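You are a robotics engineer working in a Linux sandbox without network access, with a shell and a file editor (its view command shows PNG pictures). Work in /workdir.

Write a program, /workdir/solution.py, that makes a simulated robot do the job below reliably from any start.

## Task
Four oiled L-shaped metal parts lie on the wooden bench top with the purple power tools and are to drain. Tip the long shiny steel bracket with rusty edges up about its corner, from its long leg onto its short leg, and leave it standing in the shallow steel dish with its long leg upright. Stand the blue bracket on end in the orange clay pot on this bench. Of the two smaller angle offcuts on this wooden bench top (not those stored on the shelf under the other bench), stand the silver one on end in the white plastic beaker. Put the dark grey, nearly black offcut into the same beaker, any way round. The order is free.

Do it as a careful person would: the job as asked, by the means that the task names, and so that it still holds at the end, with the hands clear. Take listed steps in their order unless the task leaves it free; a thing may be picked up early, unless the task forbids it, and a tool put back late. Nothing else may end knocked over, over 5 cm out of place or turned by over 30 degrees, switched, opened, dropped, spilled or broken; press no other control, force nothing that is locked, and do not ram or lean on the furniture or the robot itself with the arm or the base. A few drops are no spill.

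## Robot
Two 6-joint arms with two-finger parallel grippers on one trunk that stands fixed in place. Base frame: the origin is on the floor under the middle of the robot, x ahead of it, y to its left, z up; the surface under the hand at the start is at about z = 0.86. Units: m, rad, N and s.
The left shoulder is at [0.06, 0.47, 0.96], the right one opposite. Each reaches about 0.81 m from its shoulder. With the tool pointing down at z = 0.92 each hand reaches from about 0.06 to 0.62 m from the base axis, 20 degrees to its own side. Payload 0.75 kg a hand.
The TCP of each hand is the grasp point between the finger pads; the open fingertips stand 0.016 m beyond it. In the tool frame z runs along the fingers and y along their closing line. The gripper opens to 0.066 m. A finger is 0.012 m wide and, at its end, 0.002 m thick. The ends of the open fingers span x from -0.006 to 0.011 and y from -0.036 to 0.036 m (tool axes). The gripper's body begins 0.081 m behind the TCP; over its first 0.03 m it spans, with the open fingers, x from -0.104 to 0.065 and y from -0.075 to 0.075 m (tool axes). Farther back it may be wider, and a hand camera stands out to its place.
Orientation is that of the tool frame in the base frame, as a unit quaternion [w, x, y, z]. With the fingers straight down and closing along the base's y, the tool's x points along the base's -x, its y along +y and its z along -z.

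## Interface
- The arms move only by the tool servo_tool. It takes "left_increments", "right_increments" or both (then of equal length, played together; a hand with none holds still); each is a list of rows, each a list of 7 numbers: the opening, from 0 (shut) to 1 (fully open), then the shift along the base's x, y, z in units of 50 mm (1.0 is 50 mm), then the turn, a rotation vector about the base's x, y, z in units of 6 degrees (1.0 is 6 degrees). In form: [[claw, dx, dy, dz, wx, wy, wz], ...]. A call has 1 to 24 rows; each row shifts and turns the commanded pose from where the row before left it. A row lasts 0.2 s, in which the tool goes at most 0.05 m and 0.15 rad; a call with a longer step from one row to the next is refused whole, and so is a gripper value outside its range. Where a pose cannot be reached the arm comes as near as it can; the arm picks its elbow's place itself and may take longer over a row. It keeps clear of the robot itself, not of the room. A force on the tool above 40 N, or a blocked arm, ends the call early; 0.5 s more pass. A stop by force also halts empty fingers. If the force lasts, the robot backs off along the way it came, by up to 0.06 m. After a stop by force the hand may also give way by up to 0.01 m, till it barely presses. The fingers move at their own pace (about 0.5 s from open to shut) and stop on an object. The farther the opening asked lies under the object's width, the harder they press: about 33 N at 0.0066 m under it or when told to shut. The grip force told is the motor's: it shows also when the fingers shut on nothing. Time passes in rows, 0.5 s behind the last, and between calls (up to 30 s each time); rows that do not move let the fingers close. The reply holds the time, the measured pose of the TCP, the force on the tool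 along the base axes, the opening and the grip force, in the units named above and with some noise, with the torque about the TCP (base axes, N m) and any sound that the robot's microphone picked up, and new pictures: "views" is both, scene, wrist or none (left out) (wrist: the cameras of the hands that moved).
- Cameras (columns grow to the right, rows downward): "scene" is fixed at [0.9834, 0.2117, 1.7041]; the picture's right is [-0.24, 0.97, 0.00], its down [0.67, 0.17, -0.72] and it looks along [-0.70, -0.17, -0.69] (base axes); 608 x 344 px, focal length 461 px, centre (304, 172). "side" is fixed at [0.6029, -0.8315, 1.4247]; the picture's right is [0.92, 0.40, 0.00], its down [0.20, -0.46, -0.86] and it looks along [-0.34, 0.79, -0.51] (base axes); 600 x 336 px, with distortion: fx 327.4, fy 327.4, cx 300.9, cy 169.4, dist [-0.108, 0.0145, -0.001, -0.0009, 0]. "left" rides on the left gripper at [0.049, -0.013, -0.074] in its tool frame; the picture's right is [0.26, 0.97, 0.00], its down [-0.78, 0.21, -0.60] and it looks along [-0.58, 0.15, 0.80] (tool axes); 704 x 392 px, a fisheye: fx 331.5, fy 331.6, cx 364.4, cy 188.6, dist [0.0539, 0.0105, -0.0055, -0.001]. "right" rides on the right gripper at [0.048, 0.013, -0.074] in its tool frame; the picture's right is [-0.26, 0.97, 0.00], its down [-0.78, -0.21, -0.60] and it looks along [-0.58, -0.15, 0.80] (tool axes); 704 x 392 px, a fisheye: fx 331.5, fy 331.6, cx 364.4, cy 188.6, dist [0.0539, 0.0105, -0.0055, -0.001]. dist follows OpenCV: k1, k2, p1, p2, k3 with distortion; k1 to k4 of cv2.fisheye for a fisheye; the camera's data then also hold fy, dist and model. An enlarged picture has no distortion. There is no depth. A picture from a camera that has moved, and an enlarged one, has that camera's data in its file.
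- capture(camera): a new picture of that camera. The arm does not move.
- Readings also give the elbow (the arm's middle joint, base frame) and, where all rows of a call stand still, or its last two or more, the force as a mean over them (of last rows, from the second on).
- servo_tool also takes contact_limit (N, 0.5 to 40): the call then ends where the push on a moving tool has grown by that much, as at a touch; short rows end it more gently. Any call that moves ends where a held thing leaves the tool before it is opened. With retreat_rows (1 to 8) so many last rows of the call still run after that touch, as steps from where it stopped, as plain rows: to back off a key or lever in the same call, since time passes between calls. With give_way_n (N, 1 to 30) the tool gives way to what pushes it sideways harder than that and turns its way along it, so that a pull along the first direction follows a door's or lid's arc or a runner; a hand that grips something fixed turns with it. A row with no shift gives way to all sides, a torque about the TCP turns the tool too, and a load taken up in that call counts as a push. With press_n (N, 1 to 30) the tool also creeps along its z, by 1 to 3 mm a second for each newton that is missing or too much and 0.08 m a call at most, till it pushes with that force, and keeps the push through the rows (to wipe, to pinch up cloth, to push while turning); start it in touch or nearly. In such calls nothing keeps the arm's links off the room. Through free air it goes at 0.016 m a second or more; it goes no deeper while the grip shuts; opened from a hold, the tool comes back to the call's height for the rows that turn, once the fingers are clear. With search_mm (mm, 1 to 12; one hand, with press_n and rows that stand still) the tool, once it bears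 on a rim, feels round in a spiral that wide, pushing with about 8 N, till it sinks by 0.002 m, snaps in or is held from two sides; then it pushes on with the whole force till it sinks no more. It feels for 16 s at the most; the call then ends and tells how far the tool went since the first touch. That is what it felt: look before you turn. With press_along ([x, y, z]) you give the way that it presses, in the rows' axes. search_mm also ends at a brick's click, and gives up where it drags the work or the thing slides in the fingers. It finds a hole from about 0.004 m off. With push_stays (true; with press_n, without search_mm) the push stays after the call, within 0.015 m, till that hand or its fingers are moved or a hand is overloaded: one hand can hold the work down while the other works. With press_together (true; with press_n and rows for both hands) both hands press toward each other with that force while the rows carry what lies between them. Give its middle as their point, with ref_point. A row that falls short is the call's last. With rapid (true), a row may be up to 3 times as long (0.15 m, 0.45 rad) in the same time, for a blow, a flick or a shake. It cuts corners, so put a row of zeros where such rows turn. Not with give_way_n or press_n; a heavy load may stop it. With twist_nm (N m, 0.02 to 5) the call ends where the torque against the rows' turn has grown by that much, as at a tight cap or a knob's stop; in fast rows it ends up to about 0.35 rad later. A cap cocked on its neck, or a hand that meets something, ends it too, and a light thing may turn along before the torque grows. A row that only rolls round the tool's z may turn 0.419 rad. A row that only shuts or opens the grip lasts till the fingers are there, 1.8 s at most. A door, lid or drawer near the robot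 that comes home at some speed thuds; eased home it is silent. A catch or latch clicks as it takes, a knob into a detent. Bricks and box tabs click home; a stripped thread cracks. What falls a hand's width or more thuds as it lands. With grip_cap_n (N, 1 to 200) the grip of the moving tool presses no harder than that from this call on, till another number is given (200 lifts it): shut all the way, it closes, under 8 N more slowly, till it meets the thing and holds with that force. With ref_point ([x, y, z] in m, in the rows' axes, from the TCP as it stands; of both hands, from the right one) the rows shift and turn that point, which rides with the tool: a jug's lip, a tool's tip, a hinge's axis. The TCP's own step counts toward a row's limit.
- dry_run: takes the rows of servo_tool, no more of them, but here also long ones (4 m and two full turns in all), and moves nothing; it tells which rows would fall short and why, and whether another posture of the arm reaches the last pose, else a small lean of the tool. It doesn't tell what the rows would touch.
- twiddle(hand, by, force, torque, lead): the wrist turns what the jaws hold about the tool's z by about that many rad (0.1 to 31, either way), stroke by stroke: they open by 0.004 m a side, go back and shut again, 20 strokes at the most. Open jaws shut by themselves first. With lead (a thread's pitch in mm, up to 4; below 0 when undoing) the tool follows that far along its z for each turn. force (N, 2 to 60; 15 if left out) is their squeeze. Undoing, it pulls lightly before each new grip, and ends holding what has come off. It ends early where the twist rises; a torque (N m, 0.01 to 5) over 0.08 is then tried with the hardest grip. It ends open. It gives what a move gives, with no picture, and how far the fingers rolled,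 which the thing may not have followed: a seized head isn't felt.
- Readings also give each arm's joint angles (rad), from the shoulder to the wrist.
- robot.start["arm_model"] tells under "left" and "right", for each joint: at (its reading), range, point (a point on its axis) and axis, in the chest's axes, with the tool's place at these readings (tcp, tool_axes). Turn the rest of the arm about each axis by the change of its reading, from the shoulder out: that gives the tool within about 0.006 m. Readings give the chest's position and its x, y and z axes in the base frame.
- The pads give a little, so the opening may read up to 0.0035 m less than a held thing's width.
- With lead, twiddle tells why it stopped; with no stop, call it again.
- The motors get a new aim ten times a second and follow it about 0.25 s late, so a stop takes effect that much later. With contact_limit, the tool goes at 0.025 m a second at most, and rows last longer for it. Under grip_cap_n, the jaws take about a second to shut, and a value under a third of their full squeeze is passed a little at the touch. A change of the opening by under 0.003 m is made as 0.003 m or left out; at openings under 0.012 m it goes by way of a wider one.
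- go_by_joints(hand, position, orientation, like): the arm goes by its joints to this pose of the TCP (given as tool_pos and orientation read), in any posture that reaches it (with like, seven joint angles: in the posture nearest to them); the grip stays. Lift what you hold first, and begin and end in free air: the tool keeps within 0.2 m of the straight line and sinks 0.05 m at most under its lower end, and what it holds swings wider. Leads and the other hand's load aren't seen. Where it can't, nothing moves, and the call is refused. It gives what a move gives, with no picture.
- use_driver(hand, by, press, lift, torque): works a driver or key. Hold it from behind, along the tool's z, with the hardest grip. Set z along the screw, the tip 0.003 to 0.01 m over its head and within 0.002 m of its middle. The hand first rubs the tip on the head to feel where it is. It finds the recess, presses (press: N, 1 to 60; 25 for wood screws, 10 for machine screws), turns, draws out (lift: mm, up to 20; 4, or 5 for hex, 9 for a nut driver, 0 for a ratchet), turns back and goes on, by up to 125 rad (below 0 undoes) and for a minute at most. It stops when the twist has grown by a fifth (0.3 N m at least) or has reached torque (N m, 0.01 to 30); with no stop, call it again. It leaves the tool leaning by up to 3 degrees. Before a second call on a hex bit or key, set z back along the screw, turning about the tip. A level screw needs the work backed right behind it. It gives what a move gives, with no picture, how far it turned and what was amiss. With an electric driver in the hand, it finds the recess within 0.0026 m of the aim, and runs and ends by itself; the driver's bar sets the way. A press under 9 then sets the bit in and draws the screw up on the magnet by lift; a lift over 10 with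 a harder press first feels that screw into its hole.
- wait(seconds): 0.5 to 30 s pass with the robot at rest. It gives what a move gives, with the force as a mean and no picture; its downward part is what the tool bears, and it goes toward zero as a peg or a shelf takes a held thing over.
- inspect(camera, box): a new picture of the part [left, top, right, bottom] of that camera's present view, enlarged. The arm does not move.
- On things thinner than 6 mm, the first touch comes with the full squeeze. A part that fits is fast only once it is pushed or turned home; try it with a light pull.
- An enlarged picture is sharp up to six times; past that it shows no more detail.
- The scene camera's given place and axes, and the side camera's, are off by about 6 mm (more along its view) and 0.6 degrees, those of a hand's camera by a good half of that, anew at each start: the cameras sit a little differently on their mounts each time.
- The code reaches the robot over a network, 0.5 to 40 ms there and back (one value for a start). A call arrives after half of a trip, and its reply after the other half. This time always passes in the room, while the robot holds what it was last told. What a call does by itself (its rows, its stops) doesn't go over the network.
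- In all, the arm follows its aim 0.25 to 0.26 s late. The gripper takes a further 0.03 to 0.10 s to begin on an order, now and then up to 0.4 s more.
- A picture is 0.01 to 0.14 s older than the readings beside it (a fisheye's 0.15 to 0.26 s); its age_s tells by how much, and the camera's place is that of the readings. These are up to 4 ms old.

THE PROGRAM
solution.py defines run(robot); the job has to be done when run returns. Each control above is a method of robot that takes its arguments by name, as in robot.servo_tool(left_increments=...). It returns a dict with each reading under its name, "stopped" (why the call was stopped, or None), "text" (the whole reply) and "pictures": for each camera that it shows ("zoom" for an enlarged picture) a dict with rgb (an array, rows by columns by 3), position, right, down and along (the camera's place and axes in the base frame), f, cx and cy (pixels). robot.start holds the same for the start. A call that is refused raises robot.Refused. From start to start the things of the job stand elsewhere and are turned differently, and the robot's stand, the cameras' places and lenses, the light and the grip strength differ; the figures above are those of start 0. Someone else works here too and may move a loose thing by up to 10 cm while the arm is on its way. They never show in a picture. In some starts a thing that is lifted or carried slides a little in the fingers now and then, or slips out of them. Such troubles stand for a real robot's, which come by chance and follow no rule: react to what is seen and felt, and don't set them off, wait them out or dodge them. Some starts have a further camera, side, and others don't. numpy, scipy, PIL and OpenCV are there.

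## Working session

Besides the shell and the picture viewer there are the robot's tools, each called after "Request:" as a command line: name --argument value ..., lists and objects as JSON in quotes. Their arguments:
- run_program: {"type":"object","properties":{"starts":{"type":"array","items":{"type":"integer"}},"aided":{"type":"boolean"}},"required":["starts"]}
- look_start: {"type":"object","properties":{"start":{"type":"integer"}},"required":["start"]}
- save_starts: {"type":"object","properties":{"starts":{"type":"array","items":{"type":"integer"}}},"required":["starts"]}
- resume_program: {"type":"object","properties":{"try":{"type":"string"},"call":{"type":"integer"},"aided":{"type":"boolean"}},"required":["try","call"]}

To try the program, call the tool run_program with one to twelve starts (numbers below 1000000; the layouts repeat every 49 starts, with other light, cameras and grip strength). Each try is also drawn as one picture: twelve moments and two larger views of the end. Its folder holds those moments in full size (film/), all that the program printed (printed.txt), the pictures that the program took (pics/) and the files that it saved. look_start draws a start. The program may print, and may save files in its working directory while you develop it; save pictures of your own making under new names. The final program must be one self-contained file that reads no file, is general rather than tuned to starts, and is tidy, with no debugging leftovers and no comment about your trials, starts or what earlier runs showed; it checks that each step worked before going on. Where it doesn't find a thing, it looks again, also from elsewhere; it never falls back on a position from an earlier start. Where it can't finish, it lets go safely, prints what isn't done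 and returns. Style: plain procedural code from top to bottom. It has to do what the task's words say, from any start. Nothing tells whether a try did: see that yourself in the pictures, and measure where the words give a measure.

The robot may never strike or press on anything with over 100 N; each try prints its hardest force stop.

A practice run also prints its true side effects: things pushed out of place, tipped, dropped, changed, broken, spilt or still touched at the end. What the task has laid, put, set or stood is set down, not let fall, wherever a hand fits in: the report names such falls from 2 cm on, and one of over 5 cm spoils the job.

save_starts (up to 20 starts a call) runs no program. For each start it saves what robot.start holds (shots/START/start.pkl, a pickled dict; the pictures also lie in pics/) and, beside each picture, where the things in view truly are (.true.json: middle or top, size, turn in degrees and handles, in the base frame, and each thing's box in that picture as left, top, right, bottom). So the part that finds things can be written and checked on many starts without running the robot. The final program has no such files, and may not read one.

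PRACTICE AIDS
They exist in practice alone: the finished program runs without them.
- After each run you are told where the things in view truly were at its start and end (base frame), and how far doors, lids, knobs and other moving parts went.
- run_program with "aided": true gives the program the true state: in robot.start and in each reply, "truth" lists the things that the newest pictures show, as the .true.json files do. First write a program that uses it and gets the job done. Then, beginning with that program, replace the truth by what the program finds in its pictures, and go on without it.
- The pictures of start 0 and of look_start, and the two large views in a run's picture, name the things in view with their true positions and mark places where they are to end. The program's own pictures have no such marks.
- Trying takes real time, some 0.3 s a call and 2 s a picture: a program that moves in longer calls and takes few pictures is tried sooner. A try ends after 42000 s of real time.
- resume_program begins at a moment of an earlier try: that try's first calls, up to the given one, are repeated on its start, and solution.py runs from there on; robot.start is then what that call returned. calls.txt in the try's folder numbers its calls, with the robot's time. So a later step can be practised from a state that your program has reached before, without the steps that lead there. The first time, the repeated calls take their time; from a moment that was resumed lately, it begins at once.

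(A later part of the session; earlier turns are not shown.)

View /workdir/dev/m1.png

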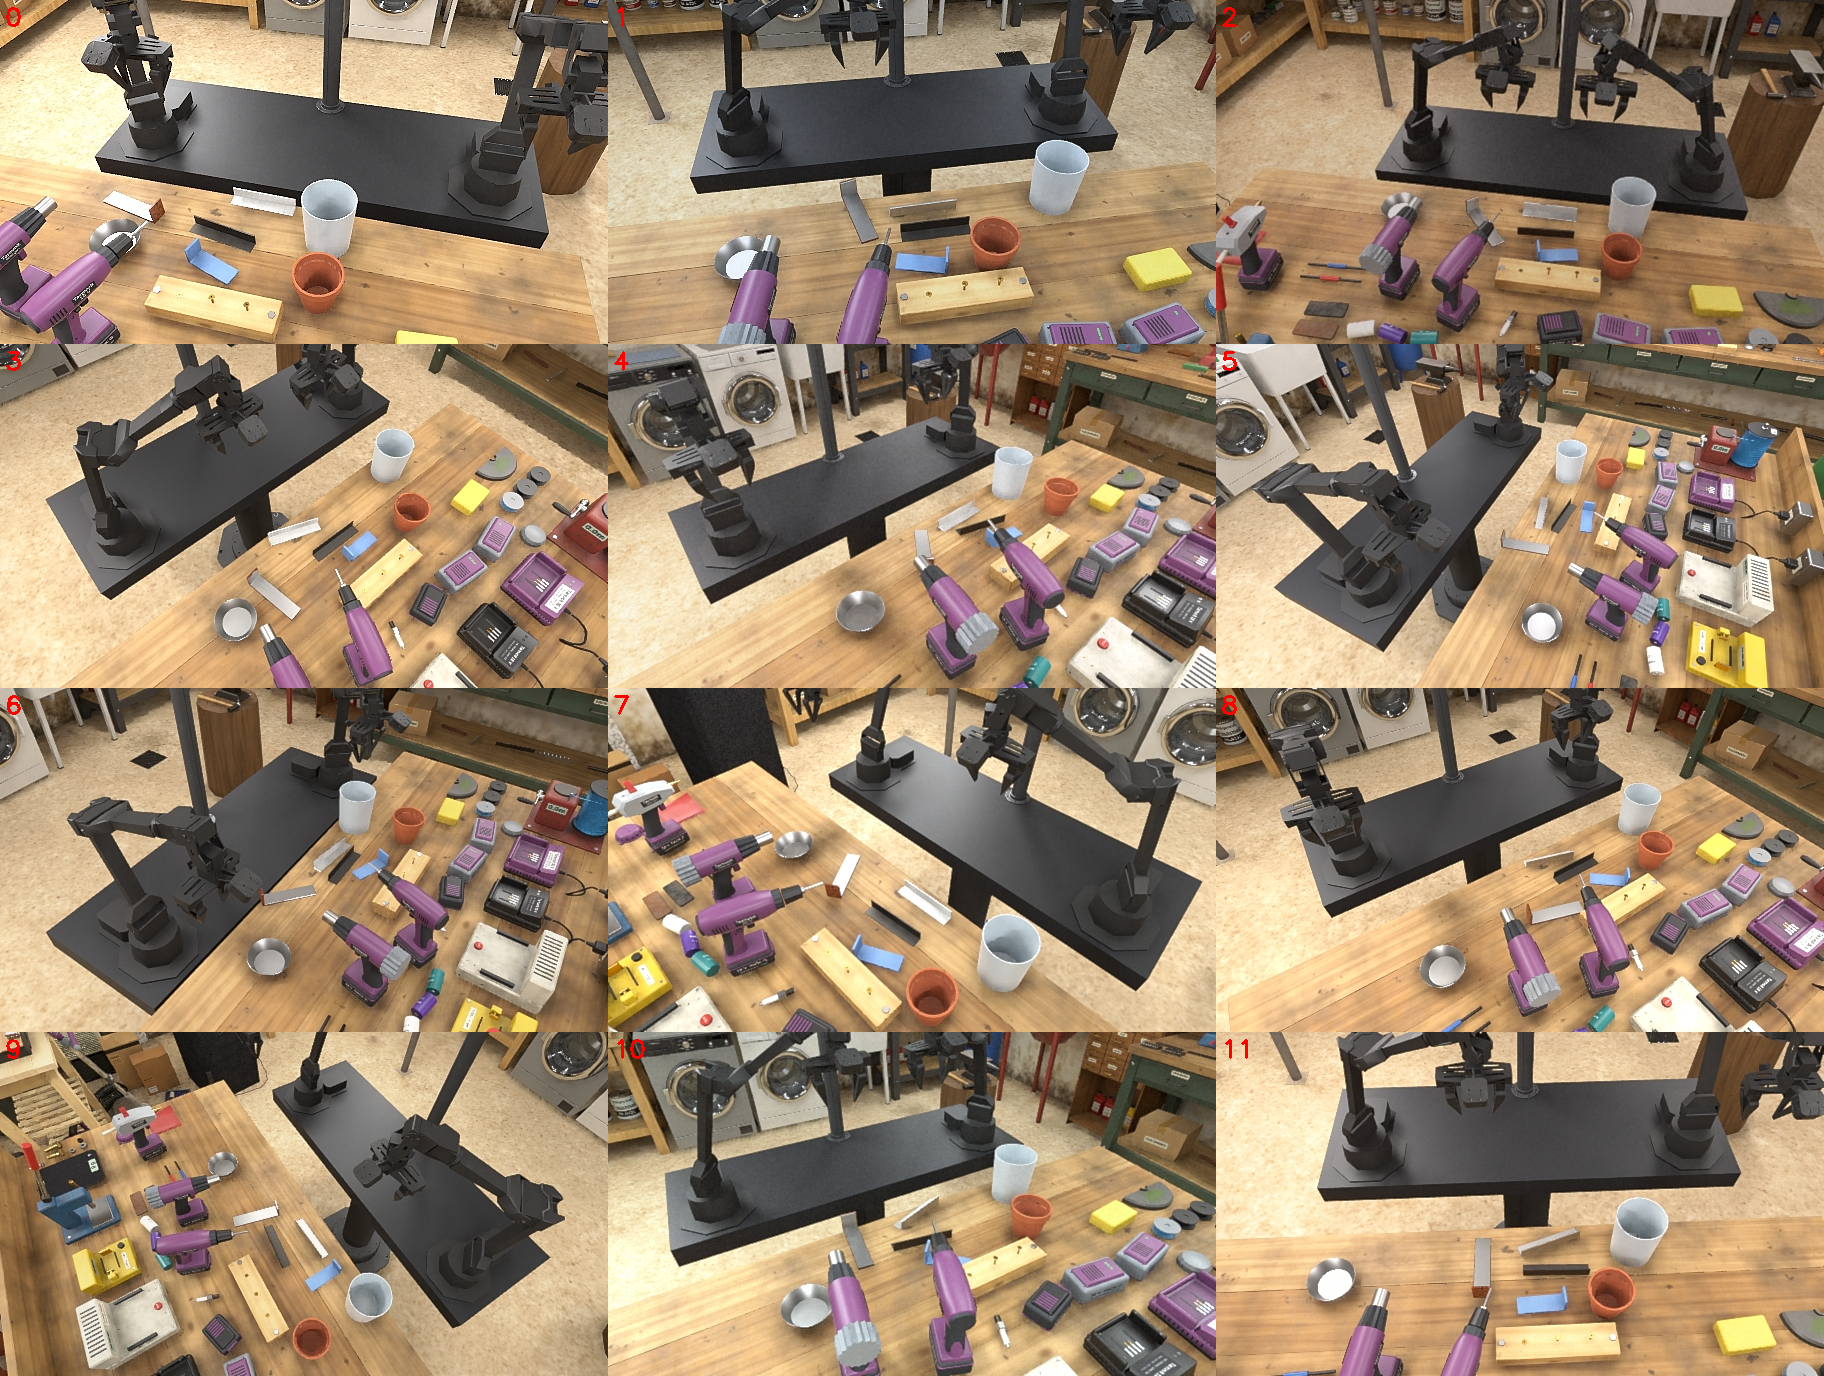

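View /workdir/dev/m2.png

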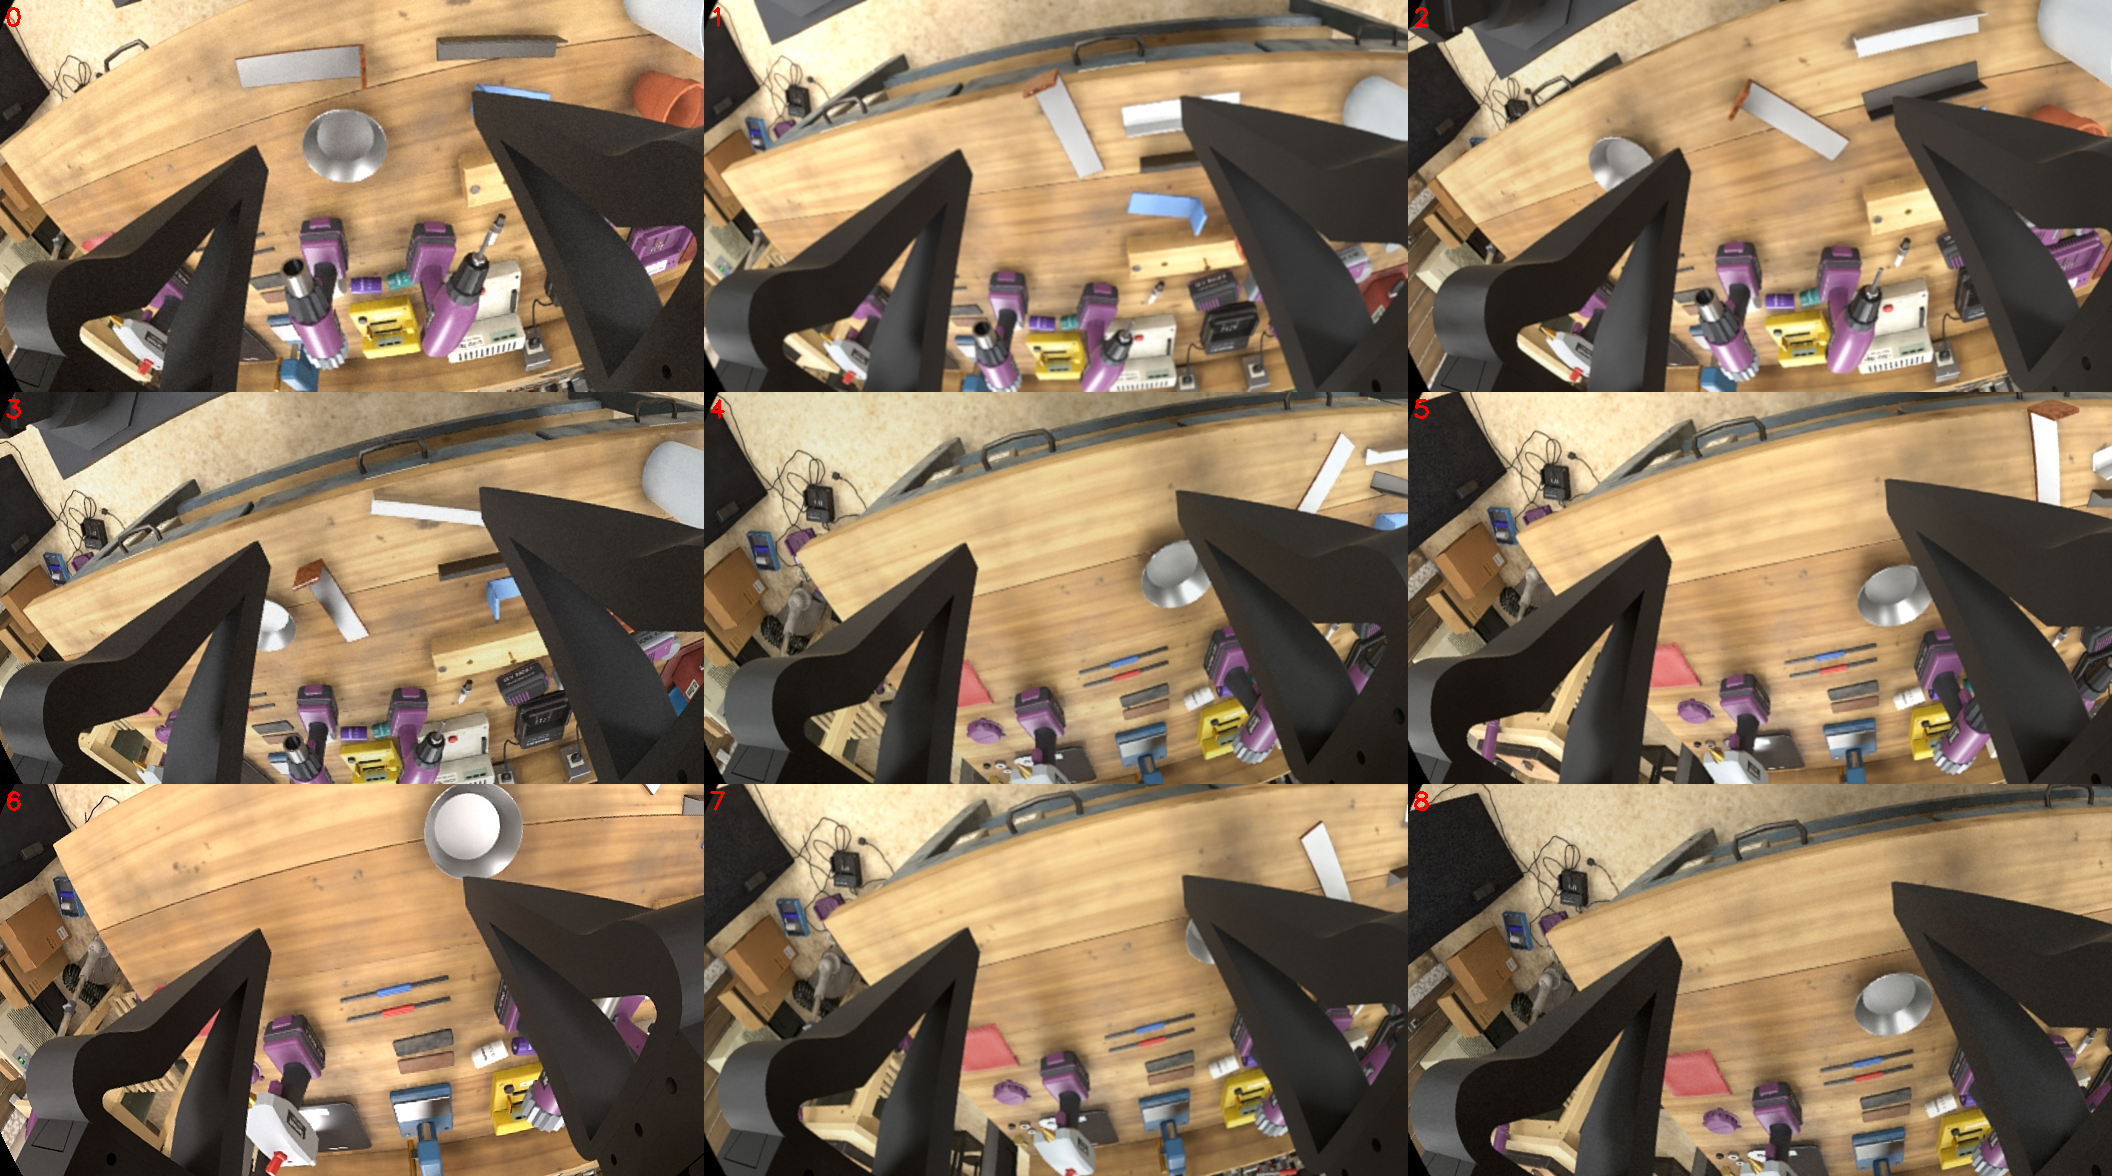

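```bash
cd /workdir; cat > dev/tab2.py <<'E'
import json,pickle,glob,numpy as np
alln={}
for s in range(49):
    d=pickle.load(open(f'shots/{s}/start.pkl','rb'))
    T={}
    for f in glob.glob(f'shots/{s}/pics/*.true.json'):
        for t in json.load(open(f))['things']:
            T[t['name']]=t
            alln.setdefault(t['name'],[]).append(s)
    o=[]
    for n in ['driver drill','heat gun','sponge']:
        t=T.get(n)
        if t: o.append('%s %s %s'%(n[:5],t['centre'][:2],t.get('yaw')))
    p=d['pictures']
    print(s,*o,'L',np.round(d['left_tool_pos'],2),'R',np.round(d['right_tool_pos'],2),'sc',np.round(p['scene']['position'],2),int(p['scene']['f']),p['scene']['rgb'].shape[:2], 'd' if 'dist' in p['scene'] else '', 'wf',p['left']['f'],p['right']['f'],p['left']['rgb'].shape[:2]) if s%2==0 else None
print({k:len(set(v)) for k,v in alln.items()})
E
python3 dev/tab2.py
```

```text
0 drive [0.662, -0.271] -20.0 heat  [0.605, -0.441] -10.0 spong [0.565, 0.33] None L [0.3  0.47 1.19] R [ 0.3  -0.29  1.19] sc [0.98 0.21 1.7 ] 461 (344, 608)  wf 331.5 331.5 (392, 704)
2 L [0.27 0.11 1.19] R [ 0.25 -0.14  1.19] sc [1.29 0.05 1.86] 472 (344, 608)  wf 331.5 331.5 (392, 704)
4 L [0.25 0.15 1.19] R [ 0.3  -0.47  1.16] sc [ 0.98 -0.55  1.56] 351 (344, 608)  wf 331.5 331.5 (392, 704)
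6 heat  [0.555, -0.291] -10.0 L [0.3  0.19 1.19] R [ 0.3  -0.47  1.16] sc [ 0.76 -0.87  1.86] 459 (344, 608)  wf 331.5 331.5 (392, 704)
8 L [0.3  0.19 1.19] R [ 0.3  -0.47  1.16] sc [ 1.   -0.45  1.71] 355 (344, 608)  wf 331.5 331.5 (392, 704)
10 L [0.26 0.13 1.19] R [ 0.26 -0.12  1.19] sc [ 1.1  -0.39  1.55] 386 (344, 608)  wf 331.5 331.5 (392, 704)
12 heat  [0.555, -0.291] -10.0 L [0.27 0.11 1.19] R [ 0.3  -0.47  1.16] sc [ 0.8  -0.56  1.55] 424 (344, 608)  wf 331.5 331.5 (392, 704)
14 heat  [0.655, -0.341] -10.0 spong [0.615, 0.43] None L [0.3  0.47 1.16] R [ 0.3  -0.47  1.16] sc [0.58 0.74 1.66] 469 (344, 608)  wf 331.5 331.5 (392, 704)
16 L [0.3  0.19 1.19] R [ 0.3  -0.47  1.16] sc [1.1  0.26 1.65] 440 (344, 608)  wf 331.5 331.5 (392, 704)
18 L [0.26 0.14 1.19] R [ 0.3  -0.47  1.16] sc [ 1.   -0.52  1.56] 360 (344, 608)  wf 331.5 331.5 (392, 704)
20 heat  [0.555, -0.291] -10.0 L [0.26 0.14 1.19] R [ 0.3  -0.47  1.16] sc [0.88 0.08 1.71] 452 (344, 608)  wf 331.5 331.5 (392, 704)
22 L [0.25 0.14 1.19] R [ 0.3  -0.47  1.16] sc [ 0.74 -0.46  1.82] 327 (344, 608)  wf 331.5 331.5 (392, 704)
24 heat  [0.655, -0.291] -10.0 spong [0.615, 0.48] None L [0.3  0.47 1.16] R [ 0.3  -0.47  1.16] sc [ 0.74 -0.63  1.76] 308 (344, 608)  wf 331.5 331.5 (392, 704)
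26 L [0.26 0.14 1.19] R [ 0.3  -0.47  1.16] sc [0.73 0.61 1.63] 336 (344, 608)  wf 331.5 331.5 (392, 704)
28 L [0.3  0.18 1.19] R [ 0.3  -0.47  1.16] sc [0.53 0.55 1.79] 307 (344, 608)  wf 331.5 331.5 (392, 704)
30 L [0.26 0.12 1.19] R [ 0.3  -0.47  1.16] sc [0.75 0.36 1.76] 354 (344, 608)  wf 331.5 331.5 (392, 704)
32 L [0.29 0.21 1.19] R [ 0.3  -0.47  1.16] sc [0.83 0.38 1.83] 347 (344, 608)  wf 331.5 331.5 (392, 704)
34 heat  [0.555, -0.291] -10.0 spong [0.515, 0.48] None L [0.3  0.47 1.16] R [ 0.3  -0.47  1.16] sc [ 0.75 -0.45  1.73] 351 (344, 608)  wf 331.5 331.5 (392, 704)
36 heat  [0.655, -0.291] -10.0 L [0.26 0.12 1.19] R [ 0.3  -0.47  1.16] sc [ 0.6  -0.68  1.67] 310 (344, 608)  wf 331.5 331.5 (392, 704)
38 spong [0.565, 0.43] None L [0.3  0.47 1.16] R [ 0.26 -0.12  1.19] sc [0.49 0.58 1.83] 417 (344, 608)  wf 331.5 331.5 (392, 704)
40 spong [0.615, 0.48] None L [0.3  0.47 1.18] R [ 0.26 -0.13  1.19] sc [ 0.85 -0.65  1.6 ] 328 (344, 608)  wf 331.5 331.5 (392, 704)
42 L [0.25 0.15 1.19] R [ 0.3  -0.47  1.16] sc [ 0.71 -0.5   1.83] 298 (344, 608)  wf 331.5 331.5 (392, 704)
44 spong [0.615, 0.48] None L [0.3  0.47 1.19] R [ 0.26 -0.13  1.19] sc [ 1.17 -0.03  1.66] 472 (344, 608)  wf 331.5 331.5 (392, 704)
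46 L [0.25 0.14 1.19] R [ 0.26 -0.12  1.19] sc [ 0.76 -0.37  1.81] 383 (344, 608)  wf 331.5 331.5 (392, 704)
48 L [0.26 0.13 1.19] R [ 0.26 -0.13  1.19] sc [ 0.95 -0.12  1.68] 472 (344, 608)  wf 331.5 331.5 (392, 704)
{'gate bracket': 49, 'steel parts dish': 49, 'powder coated bracket': 49, 'clay pot': 49, 'angle offcut': 49, 'plastic beaker': 49, 'driver drill chuck': 22, 'heat gun trigger': 14, 'heat gun': 13, 'spare trimmer guard': 8, 'driver drill trigger': 5, 'driver drill direction slider': 2, 'driver drill': 3, 'right batten screw': 3, 'sponge': 10, 'middle batten screw': 11, 'left batten screw': 6, 'glue gun trigger': 6, 'glue gun switch': 5, 'spliced cable piece': 6, 'glue gun': 5, 'trimmer spool': 1, 'pack H release button': 2, 'pack G release button': 1, 'drill battery pack': 1}
```

Request:
save_starts --starts '[49,50,1000,2001,31337,77777,123456,500001,654321,999999]'

```text
shots/49: start.pkl, pics/000_scene.true.json, pics/000_right.true.json, pics/000_left.true.json, pics/000_side.true.json
shots/50: start.pkl, pics/000_scene.true.json, pics/000_right.true.json, pics/000_left.true.json, pics/000_side.true.json
shots/1000: start.pkl, pics/000_scene.true.json, pics/000_right.true.json, pics/000_left.true.json, pics/000_side.true.json
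shots/2001: start.pkl, pics/000_scene.true.json, pics/000_right.true.json, pics/000_left.true.json, pics/000_side.true.json
shots/31337: start.pkl, pics/000_scene.true.json, pics/000_right.true.json, pics/000_left.true.json, pics/000_side.true.json
shots/77777: start.pkl, pics/000_scene.true.json, pics/000_right.true.json, pics/000_left.true.json, pics/000_side.true.json
shots/123456: start.pkl, pics/000_scene.true.json, pics/000_right.true.json, pics/000_left.true.json, pics/000_side.true.json
shots/500001: start.pkl, pics/000_scene.true.json, pics/000_right.true.json, pics/000_left.true.json, pics/000_side.true.json
shots/654321: start.pkl, pics/000_scene.true.json, pics/000_right.true.json, pics/000_left.true.json, pics/000_side.true.json
shots/999999: start.pkl, pics/000_scene.true.json, pics/000_right.true.json, pics/000_left.true.json, pics/000_side.true.json
```

```bash
cd /workdir; python3 - <<'E'
import pickle,numpy as np
for s in [0,49,1,50,1000,20,2001,41,31337,26,77777,14]:
    d=pickle.load(open(f'shots/{s}/start.pkl','rb'));p=d['pictures']
    print(s,s%49,np.round(p['scene']['position'],2),int(p['scene']['f']),list(p), d['left_tool_pos'],d['right_tool_pos'], np.round(p['side']['position'],2))
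E
cat > solution.py <<'E'
import numpy as np, os, sys, pickle, time
def proj(p,X):
    d=np.array(X)-p['position']
    x,y,z=d@p['right'],d@p['down'],d@p['along']
    return p['cx']+p['f']*x/z,p['cy']+p['f']*y/z
def run(robot):
    print(os.getcwd(), os.listdir('.'), os.path.exists('/workdir/dev'), sys.version)
    print([a for a in dir(robot) if not a.startswith('_')])
    s=robot.start
    print(s['truth'] if 'truth' in s else None)
    for cam in ['scene','side']:
        p=s['pictures'][cam]
        for X in [[0.346, -0.38, 0.885],[0.459, -0.357, 0.876],[0.464, -0.126, 0.882],[0.488, 0.111, 0.906],[0.268, -0.074, 0.875],[0.338, 0.101, 0.93],[0.384, -0.136, 0.875]]:
            u,v=proj(p,X)
            t=time.time()
            r=robot.inspect(camera=cam,box=[int(u-50),int(max(0,v-45)),int(u+50),int(min(v+45,335))])
            z=r['pictures']['zoom']
            print(time.time()-t,r.get('t'),{k:(v if k!='rgb' else v.shape) for k,v in z.items()})
    print(r['text'])
    r=robot.dry_run(right_increments=[[1,6,8,-6,0,0,0]])
    print(r)
    r=robot.servo_tool(right_increments=[[1,0,-0.2,-0.5,0,0,0]]*8+[[1,0,0,0,0,0,0]]*2,views='wrist')
    print(r['text'])
    r=robot.inspect(camera='right',box=[200,50,550,250]);z=r['pictures']['zoom']
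    print({k:(v if k!='rgb' else v.shape) for k,v in z.items()})
    r=robot.servo_tool(right_increments=[[0,0,0,0,0,0,0]]*3,views='wrist')
    print(r['text'])
    r=robot.inspect(camera='right',box=[200,50,550,250]);z=r['pictures']['zoom']
    r=robot.servo_tool(right_increments=[[1,0,0,0,0,0,0]]*3,views='both')
    print(r['text'])
E
```

```text
0 0 [0.98 0.21 1.7 ] 461 ['scene', 'right', 'left', 'side'] [0.3008, 0.4697, 1.1851] [0.3015, -0.2905, 1.1881] [ 0.6  -0.83  1.42]
49 0 [0.95 0.06 1.77] 468 ['scene', 'right', 'left', 'side'] [0.3008, 0.4699, 1.1851] [0.3086, -0.2828, 1.1881] [-0.52 -0.48  1.23]
1 1 [ 1.16 -0.16  1.69] 472 ['scene', 'right', 'left', 'side'] [0.3007, 0.4704, 1.1823] [0.2585, -0.1319, 1.1871] [0.64 0.89 1.43]
50 1 [0.81 0.72 1.61] 472 ['scene', 'right', 'left', 'side'] [0.3005, 0.4704, 1.1827] [0.2987, -0.1918, 1.1873] [ 0.17 -0.97  1.24]
1000 20 [0.7  0.33 1.83] 384 ['scene', 'right', 'left', 'side'] [0.3002, 0.4704, 1.1579] [0.3011, -0.4698, 1.1582] [0.67 0.81 1.24]
20 20 [0.88 0.08 1.71] 452 ['scene', 'right', 'left', 'side'] [0.2571, 0.1354, 1.1871] [0.301, -0.4699, 1.1584] [0.76 0.68 1.2 ]
2001 41 [1.08 0.02 1.82] 472 ['scene', 'right', 'left', 'side'] [0.301, 0.1878, 1.1875] [0.3008, -0.4697, 1.1584] [ 0.75 -0.88  1.43]
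41 41 [1.05 0.31 1.79] 472 ['scene', 'right', 'left', 'side'] [0.2649, 0.1192, 1.187] [0.2685, -0.1105, 1.187] [ 0.54 -0.92  1.44]
31337 26 [ 0.7  -0.76  1.55] 319 ['scene', 'right', 'left', 'side'] [0.3034, 0.1829, 1.1876] [0.3006, -0.4704, 1.1582] [ 1.24 -0.12  1.43]
26 26 [0.73 0.61 1.63] 336 ['scene', 'right', 'left', 'side'] [0.2557, 0.1364, 1.1871] [0.3005, -0.4702, 1.158] [ 0.59 -0.91  1.25]
77777 14 [0.92 0.54 1.7 ] 472 ['scene', 'right', 'left', 'side'] [0.3008, 0.4702, 1.1854] [0.2551, -0.1386, 1.1873] [ 0.43 -0.9   1.43]
14 14 [0.58 0.74 1.66] 469 ['scene', 'right', 'left', 'side'] [0.3002, 0.4703, 1.1574] [0.3002, -0.4701, 1.1586] [ 0.55 -0.87  1.47]
```

Request:
run_program --starts '[0]' --aided true

```text
start 0: the program ran to its end; ended at 7 s after 20 calls; force stops 0; side effects: none; picture: runs/005_start0/film.png
truly, at the start (base frame, m): gate bracket middle [0.346, -0.38, 0.885], turned 78.0 degrees; steel parts dish middle [0.459, -0.357, 0.876], turned -86.0 degrees; powder coated bracket middle [0.464, -0.126, 0.882], turned -109.0 degrees; clay pot middle [0.488, 0.111, 0.906], turned 108.0 degrees; angle offcut middle [0.268, -0.074, 0.875], turned -91.0 degrees; plastic beaker middle [0.338, 0.101, 0.93], turned 102.0 degrees; angle offcut middle [0.384, -0.136, 0.875], turned -99.0 degrees; driver drill chuck middle [0.565, -0.236, 1.036], turned to 0.0 degrees (shut 0.0, open 360.0); heat gun trigger middle [0.6, -0.44, 0.992], slid to -0.0 (shut 0.0, open 0.007); heat gun middle [0.605, -0.441, 0.99], turned -10.0 degrees; spare trimmer guard middle [0.558, 0.52, 0.873], turned -90.0 degrees; driver drill trigger middle [0.66, -0.27, 0.994], slid to -0.0 (shut 0.0, open 0.007); driver drill direction slider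 middle [0.679, -0.274, 1.01], slid to 0.0 (shut 0.0, open 0.006); driver drill middle [0.662, -0.271, 0.987], turned -20.0 degrees; right batten screw middle [0.565, -0.15, 0.884], slid to 0.02 (shut 0.0, open 0.02); sponge middle [0.565, 0.33, 0.878]
truly, at the end (base frame, m): gate bracket middle [0.346, -0.38, 0.885], turned 78.0 degrees; steel parts dish middle [0.459, -0.357, 0.876], turned -86.0 degrees; powder coated bracket middle [0.464, -0.126, 0.882], turned -109.0 degrees; clay pot middle [0.488, 0.111, 0.906], turned 108.0 degrees; angle offcut middle [0.268, -0.074, 0.875], turned -91.0 degrees; plastic beaker middle [0.338, 0.101, 0.93], turned 102.0 degrees; angle offcut middle [0.384, -0.136, 0.875], turned -99.0 degrees; driver drill chuck middle [0.565, -0.236, 1.036], turned to 0.0 degrees (shut 0.0, open 360.0); heat gun trigger middle [0.6, -0.44, 0.992], slid to -0.0 (shut 0.0, open 0.007); pack H release button middle [0.582, -0.437, 0.881], slid to -0.0 (shut 0.0, open 0.003); heat gun middle [0.605, -0.441, 0.99], turned -10.0 degrees; bits drawer middle [0.435, -0.2, 0.728], slid to 0.0 (shut 0.0, open 0.35); drill battery pack middle [0.629, -0.445, 0.885], turned -10.0 degrees; right batten screw middle [0.565, -0.15, 0.884], slid to 0.02 (shut 0.0, open 0.02); driver drill trigger middle [0.66, -0.27, 0.994], slid to -0.0 (shut 0.0, open 0.007); pack G release button middle [0.643, -0.264, 0.881], slid to -0.0 (shut 0.0, open 0.003)
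truly, parts that move: driver drill chuck turns from 0 (shut) to 360 (open) degrees: 0 at the start, 0 to 0 on the way, 0 at the end; heat gun trigger slides from 0 (shut) to 7 (open) mm: -0 at the start, -0 to -0 on the way, -0 at the end; driver drill trigger slides from 0 (shut) to 7 (open) mm: -0 at the start, -0 to -0 on the way, -0 at the end; driver drill direction slider slides from 0 (shut) to 6 (open) mm: 0 at the start, 0 to 0 on the way, 0 at the end; right batten screw slides from 0 (shut) to 20 (open) mm: 20 at the start, 20 to 20 on the way, 20 at the end; pack H release button slides from 0 (shut) to 3 (open) mm: -0 at the start, -0 to -0 on the way, -0 at the end; bits drawer slides from 0 (shut) to 350 (open) mm: 0 at the start, 0 to 0 on the way, 0 at the end; pack G release button slides from 0 (shut) to 3 (open) mm: -0 at the start, -0 to -0 on the way, -0 at the end
ight_tool_pos: [0.3, -0.3709, 0.9881]
right_orientation: [-0.007, 0.0, 1.0, -0.003]
right_wrist_force: [11.2, 5.1, 3.8]
right_mean force: [10.96, 5.49, 3.7]
right_torque: [-0.21, 0.31, -0.01]
right_width: 0.066
right_finger_force: 0.0
right_joint angles: [0.391, -0.286, 0.0, 2.115, 0.002, 1.326, 0.391]
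right_elbow: [0.035, -0.4801, 1.2652]
right joints allow a turn about the tool's z of: [2.618, -3.316]
chest position: [0.0001, 0.0001, 0.9599]
chest axes: [[1.0, 0.0, 0.0], [0.0, 1.0, 0.0], [0.0, 0.0, 1.0]]
{'position': array([ 0.2521, -0.3576,  1.0624]), 'right': array([ 0.2559,  0.9667, -0.0091]), 'down': array([ 0.7842, -0.202 ,  0.5866]), 'along': array([ 0.5653, -0.1573, -0.8097]), 'f': 581.5, 'cx': 326.6, 'cy': 433.0, 'age_s': 0.231, 'rgb': (704, 704, 3)}
t: 4.8
left_tool_pos: [0.3007, 0.4696, 1.1854]
left_orientation: [-0.002, 0.0, 1.0, 0.001]
left_wrist_force: [-1.6, 0.3, -2.9]
left_mean force: [-1.96, 1.03, -3.26]
left_torque: [-0.09, -0.22, -0.06]
left_width: 0.066
left_finger_force: 0.0
left_joint angles: [0.003, -0.304, 0.0, 1.459, -0.002, 1.99, 0.002]
left_elbow: [0.0269, 0.47, 1.2641]
right_tool_pos: [0.2998, -0.3714, 0.9873]
right_orientation: [-0.006, 0.001, 1.0, -0.003]
right_wrist_force: [11.4, 3.4, 3.2]
right_mean force: [12.05, 4.11, 3.81]
right_torque: [-0.09, 0.34, 0.03]
right_width: 0.0
right_finger_force: 25.6
right_joint angles: [0.391, -0.286, 0.0, 2.119, -0.002, 1.323, 0.393]
right_elbow: [0.0341, -0.481, 1.265]
right joints allow a turn about the tool's z of: [2.618, -3.316]
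chest position: [0.0001, 0.0001, 0.9599]
chest axes: [[1.0, 0.0, 0.0], [0.0, 1.0, 0.0], [0.0, 0.0, 1.0]]
t: 6.8
left_tool_pos: [0.3007, 0.4696, 1.1854]
left_orientation: [-0.002, 0.0, 1.0, 0.001]
left_wrist_force: [-1.6, 1.1, -2.6]
left_mean force: [-1.73, 0.84, -2.69]
left_torque: [-0.07, -0.21, -0.06]
left_width: 0.066
left_finger_force: 0.2
left_joint angles: [0.003, -0.304, 0.0, 1.459, -0.002, 1.99, 0.002]
left_elbow: [0.0269, 0.47, 1.2641]
right_tool_pos: [0.2998, -0.3714, 0.9874]
right_orientation: [-0.006, 0.001, 1.0, -0.003]
right_wrist_force: [-4.4, -1.5, -1.4]
right_mean force: [-3.71, -1.46, -1.91]
right_torque: [0.12, -0.21, -0.02]
right_width: 0.0657
right_finger_force: 0.1
right_joint angles: [0.391, -0.286, 0.0, 2.119, -0.002, 1.325, 0.393]
right_elbow: [0.0341, -0.481, 1.265]
right joints allow a turn about the tool's z of: [2.618, -3.316]
chest position: [0.0001, 0.0001, 0.9599]
chest axes: [[1.0, 0.0, 0.0], [0.0, 1.0, 0.0], [0.0, 0.0, 1.0]]
```

```bash
cd /workdir; ls runs/005_start0 runs/005_start0/*/ | head -90 | tr '\n' ' '; head -c 600 runs/005_start0/printed.txt; echo; grep -n "rgb" runs/005_start0/printed.txt | cut -c1-400 | head -4; grep -n -A12 "dry\|short" runs/005_start0/printed.txt | cut -c1-700 | head -20; cat runs/005_start0/calls.txt | cut -c1-200 | tail -8
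python3 - <<'E'
import cv2,glob,numpy as np
fs=sorted(glob.glob('runs/005_start0/pics/*zoom*.png'))
print(fs)
ims=[cv2.resize(cv2.imread(f),(500,450)) for f in fs[:14]]
ims+= [ims[0]*0]*2
cv2.imwrite('dev/m1.png',np.vstack([np.hstack(ims[i:i+4]) for i in range(0,16,4)]))
E
```

```text
runs/005_start0: calls.txt film film.png pics printed.txt solution.py  runs/005_start0/film/: 00_0s.png 01_0s.png 02_0s.png 03_7s.png 04_7s.png 05_7s.png 06_7s.png 07_7s.png 08_7s.png 09_7s.png 10_7s.png 11_7s.png  runs/005_start0/pics/: 000_left.json 000_left.png 000_right.json 000_right.png 000_scene.json 000_scene.png 000_side.json 000_side.png 001_zoom.json 001_zoom.png 002_zoom.json 002_zoom.png 003_zoom.json 003_zoom.png 004_zoom.json 004_zoom.png 005_zoom.json 005_zoom.png 006_zoom.json 006_zoom.png 007_zoom.json 007_zoom.png 008_zoom.json 008_zoom.png 009_zoom.json 009_zoom.png 010_zoom.json 010_zoom.png 011_zoom.json 011_zoom.png 012_zoom.json 012_zoom.png 013_zoom.json 013_zoom.png 014_zoom.json 014_zoom.png 016_right.json 016_right.png 017_zoom.json 017_zoom.png 018_right.json 018_right.png 019_zoom.json 019_zoom.png 020_right.json 020_right.png 020_scene.json 020_scene.png /workdir/runs/005_start0 ['.link', 'solution.py', 'printed.txt', 'pics'] True 3.13.15 (main, Aug  5 2026, 12:25:43) [GCC 15.3.0]
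['Refused', 'start']
[{'name': 'gate bracket', 'centre': [0.346, -0.38, 0.885], 'size': [0.16, 0.04, 0.05], 'yaw': 78.0, 'tilt': 0, 'foot_top_z': [0.86, 0.91]}, {'name': 'steel parts dish', 'centre': [0.459, -0.357, 0.876], 'size': [0.11, 0.107, 0.031], 'yaw': -86.0, 'tilt': 0, 'foot_top_z': [0.86, 0.891]}, {'name': 'powder coated bracket', 'centre': [0.464, -0.126, 0.882], 'size': [0.11, 0.04, 0.045], 'yaw': -109.0, 'tilt': 0, 'foot_top_z': [0.86, 0.905]}, {'name': 
4:0.45439767837524414 None {'position': array([0.9834, 0.2117, 1.7041]), 'right': array([-0.242 ,  0.9703,  0.    ]), 'down': array([ 0.6742,  0.1681, -0.7191]), 'along': array([-0.6978, -0.174 , -0.6949]), 'f': 1761.9, 'cx': 969.1, 'cy': 80.3, 'age_s': 0.108, 'rgb': (344, 608, 3)}
5:0.32325005531311035 None {'position': array([0.9834, 0.2117, 1.7041]), 'right': array([-0.242 ,  0.9703,  0.    ]), 'down': array([ 0.6742,  0.1681, -0.7191]), 'along': array([-0.6978, -0.174 , -0.6949]), 'f': 1761.9, 'cx': 1026.4, 'cy': -72.6, 'age_s': 0.071, 'rgb': (344, 608, 3)}
6:0.32840776443481445 None {'position': array([0.9834, 0.2117, 1.7041]), 'right': array([-0.242 ,  0.9703,  0.    ]), 'down': array([ 0.6742,  0.1681, -0.7191]), 'along': array([-0.6978, -0.174 , -0.6949]), 'f': 1761.9, 'cx': 663.3, 'cy': -152.9, 'age_s': 0.121, 'rgb': (344, 608, 3)}
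7:0.3174326419830322 None {'position': array([0.9834, 0.2117, 1.7041]), 'right': array([-0.242 ,  0.9703,  0.    ]), 'down': array([ 0.6742,  0.1681, -0.7191]), 'along': array([-0.6978, -0.174 , -0.6949]), 'f': 1761.9, 'cx': 262.0, 'cy': -256.1, 'age_s': 0.095, 'rgb': (344, 608, 3)}
19:{'stopped': None, 'text': 'right hand would fall short: row 1 (row 1: the arm is stretched; short by 0.301 m and 0.0 rad; no clear posture reaches the last pose from here)', 'right hand would fall short': 'row 1 (row 1: the arm is stretched; short by 0.301 m and 0.0 rad; no clear posture reaches the last pose from here)', 'truth': [{'name': 'gate bracket', 'centre': [0.346, -0.38, 0.885], 'size': [0.16, 0.04, 0.05], 'yaw': 78.0, 'tilt': 0, 'foot_top_z': [0.86, 0.91]}, {'name': 'steel parts dish', 'centre': [0.459, -0.357, 0.876], 'size': [0.11, 0.107, 0.031], 'yaw': -86.0, 'tilt': 0, 'foot_top_z': [0.86, 0.891]}, {'name': 'powder coated bracket', 'centre': [0.464, -0.126, 0.882], 'size': 
20-t: 3.2
21-left_tool_pos: [0.3007, 0.4697, 1.1853]
22-left_orientation: [-0.002, 0.0, 1.0, 0.001]
23-left_wrist_force: [-2.2, 0.1, -3.6]
24-left_mean force: [-2.3, 1.09, -3.67]
25-left_torque: [-0.05, -0.26, -0.09]
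26-left_width: 0.066
27-left_finger_force: 0.1
28-left_joint angles: [0.003, -0.304, 0.0, 1.461, -0.002, 1.99, 0.002]
29-left_elbow: [0.0269, 0.47, 1.2641]
30-right_tool_pos: [0.3, -0.3709, 0.9881]
31-right_orientation: [-0.007, 0.0, 1.0, -0.003]
13 0.6 s inspect
14 0.6 s inspect
15 0.6 s dry_run
16 3.2 s servo_tool
17 3.2 s inspect
18 4.8 s servo_tool
19 4.8 s inspect
20 6.8 s servo_tool
['runs/005_start0/pics/001_zoom.png', 'runs/005_start0/pics/002_zoom.png', 'runs/005_start0/pics/003_zoom.png', 'runs/005_start0/pics/004_zoom.png', 'runs/005_start0/pics/005_zoom.png', 'runs/005_start0/pics/006_zoom.png', 'runs/005_start0/pics/007_zoom.png', 'runs/005_start0/pics/008_zoom.png', 'runs/005_start0/pics/009_zoom.png', 'runs/005_start0/pics/010_zoom.png', 'runs/005_start0/pics/011_zoom.png', 'runs/005_start0/pics/012_zoom.png', 'runs/005_start0/pics/013_zoom.png', 'runs/005_start0/pics/014_zoom.png', 'runs/005_start0/pics/017_zoom.png', 'runs/005_start0/pics/019_zoom.png']
```

View /workdir/dev/m1.png

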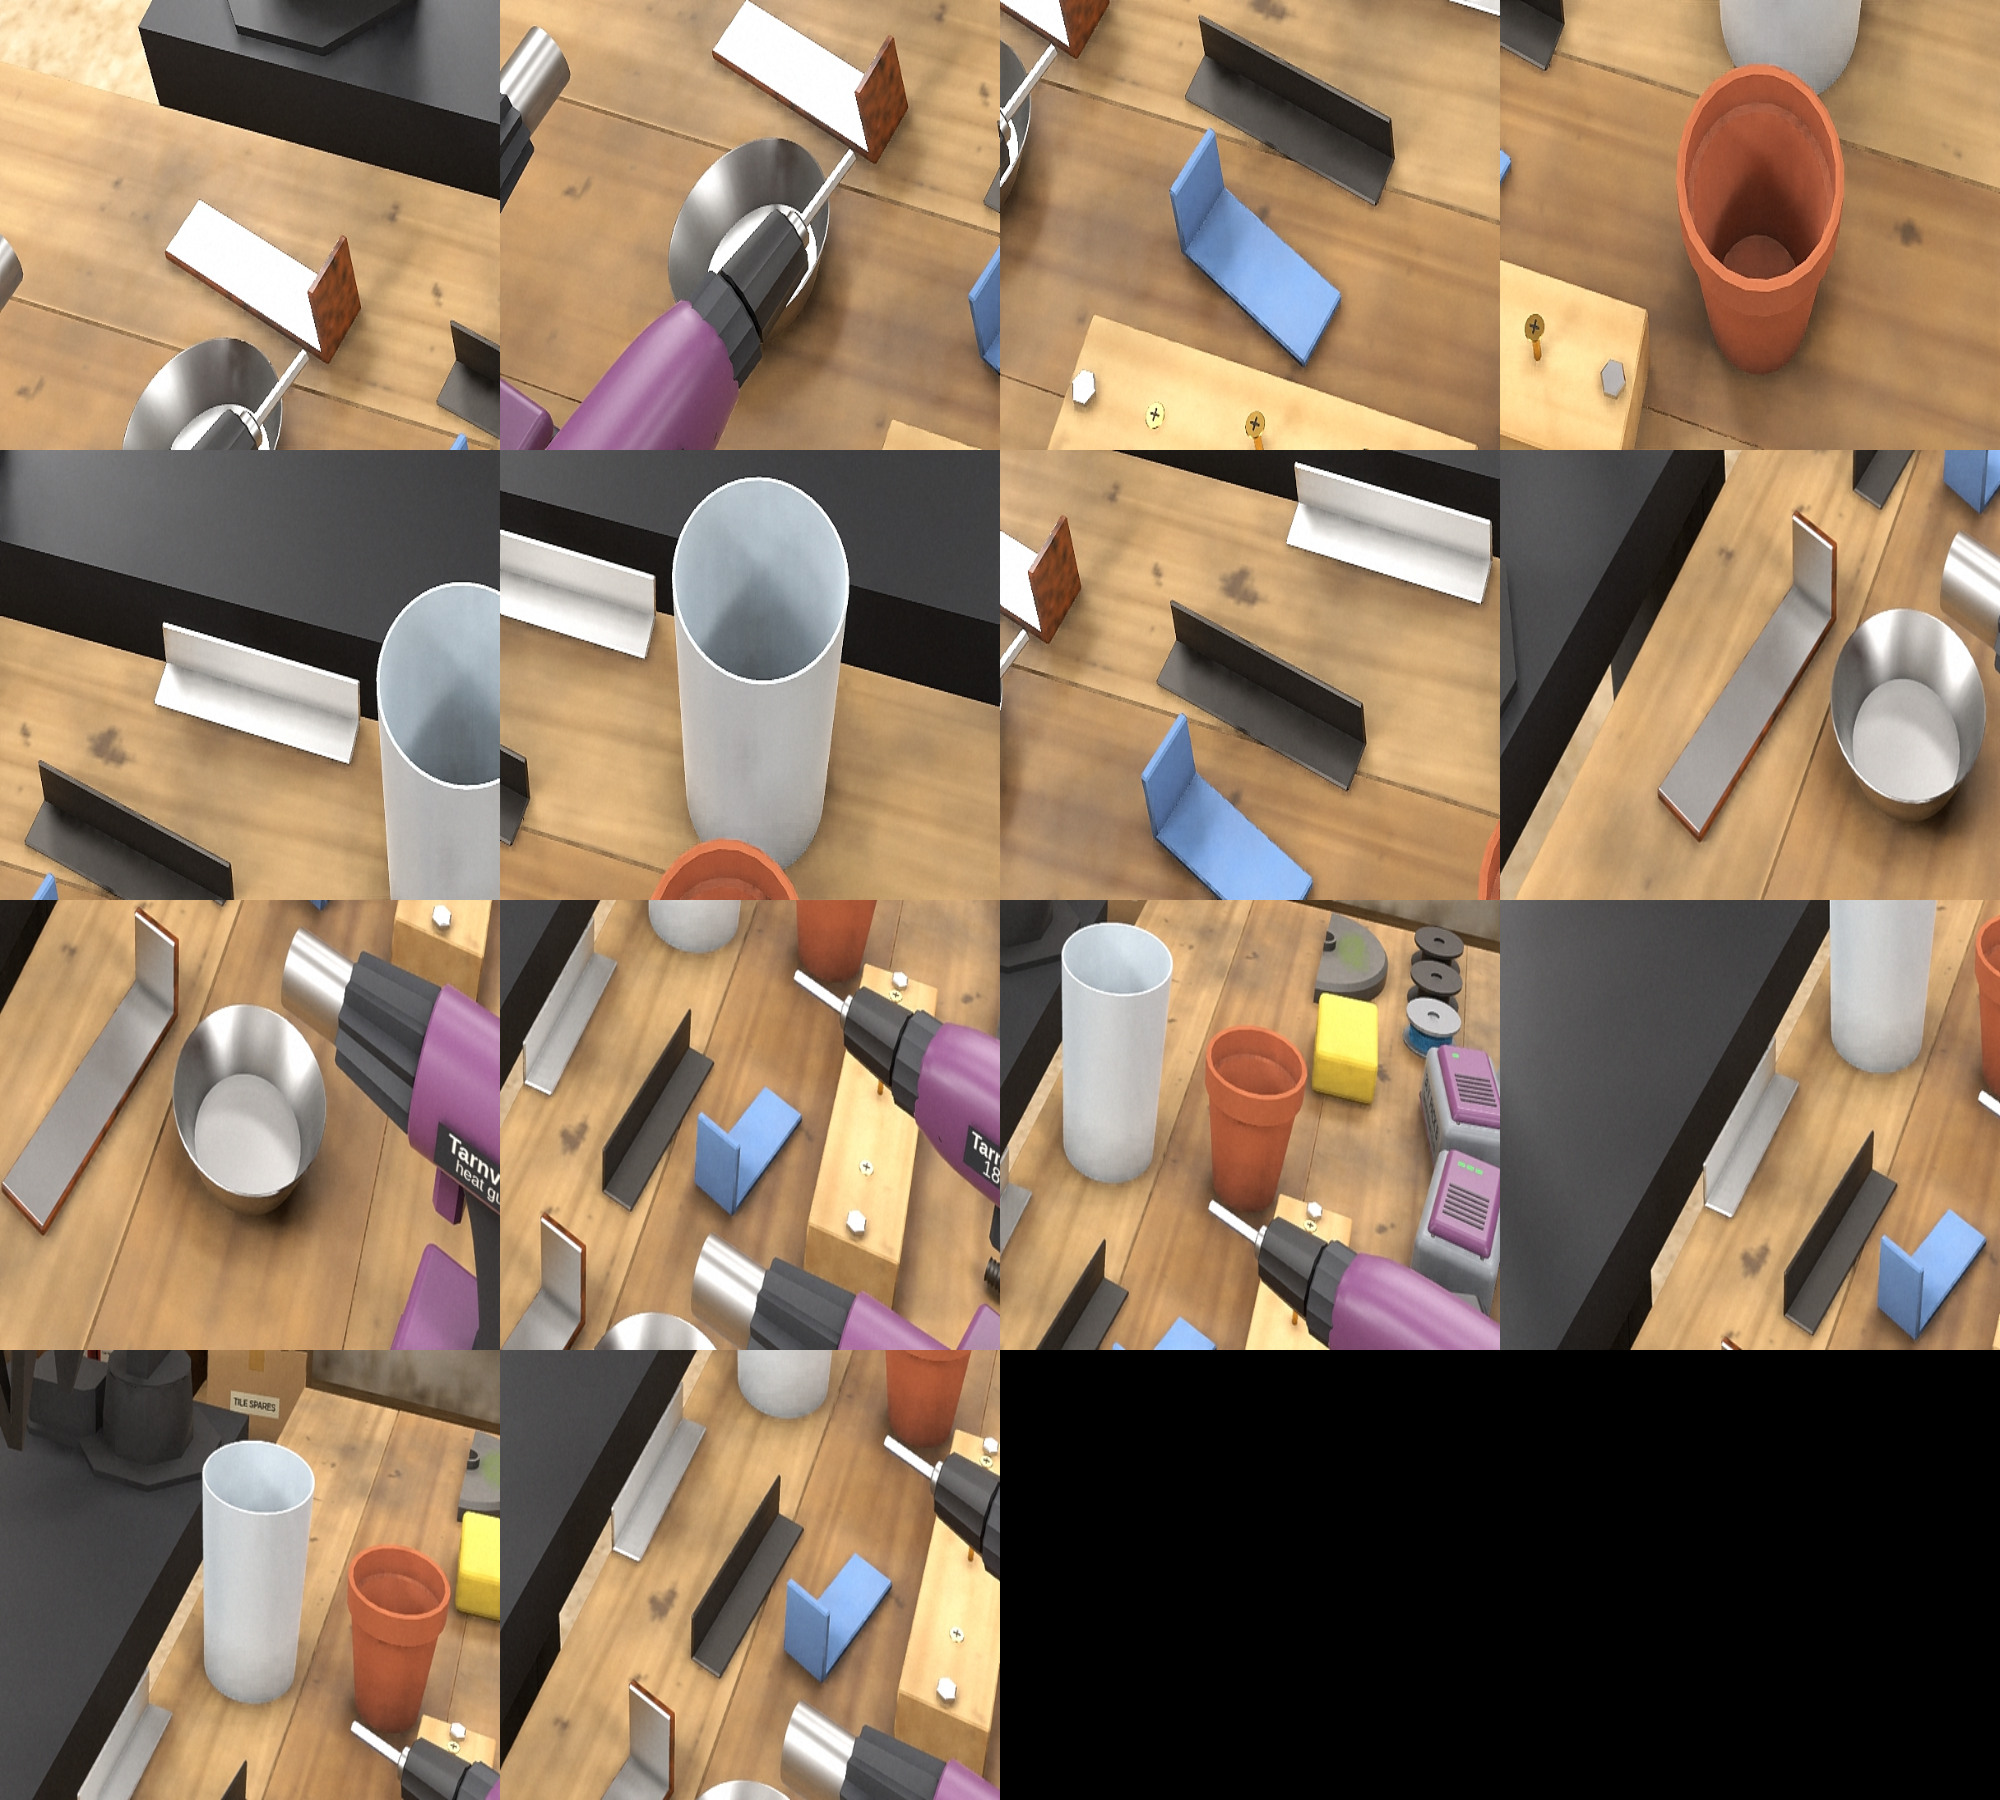

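```bash
cd /workdir; python3 - <<'E'
import cv2,glob,numpy as np
P='runs/005_start0/pics/'
a=np.hstack([cv2.imread(P+'016_right.png'),cv2.imread(P+'018_right.png')])
b=np.hstack([cv2.imread(P+'017_zoom.png'),cv2.imread(P+'019_zoom.png')])
cv2.imwrite('dev/m1.png',np.vstack([a,b]))
E
```

```text
(no output)
```

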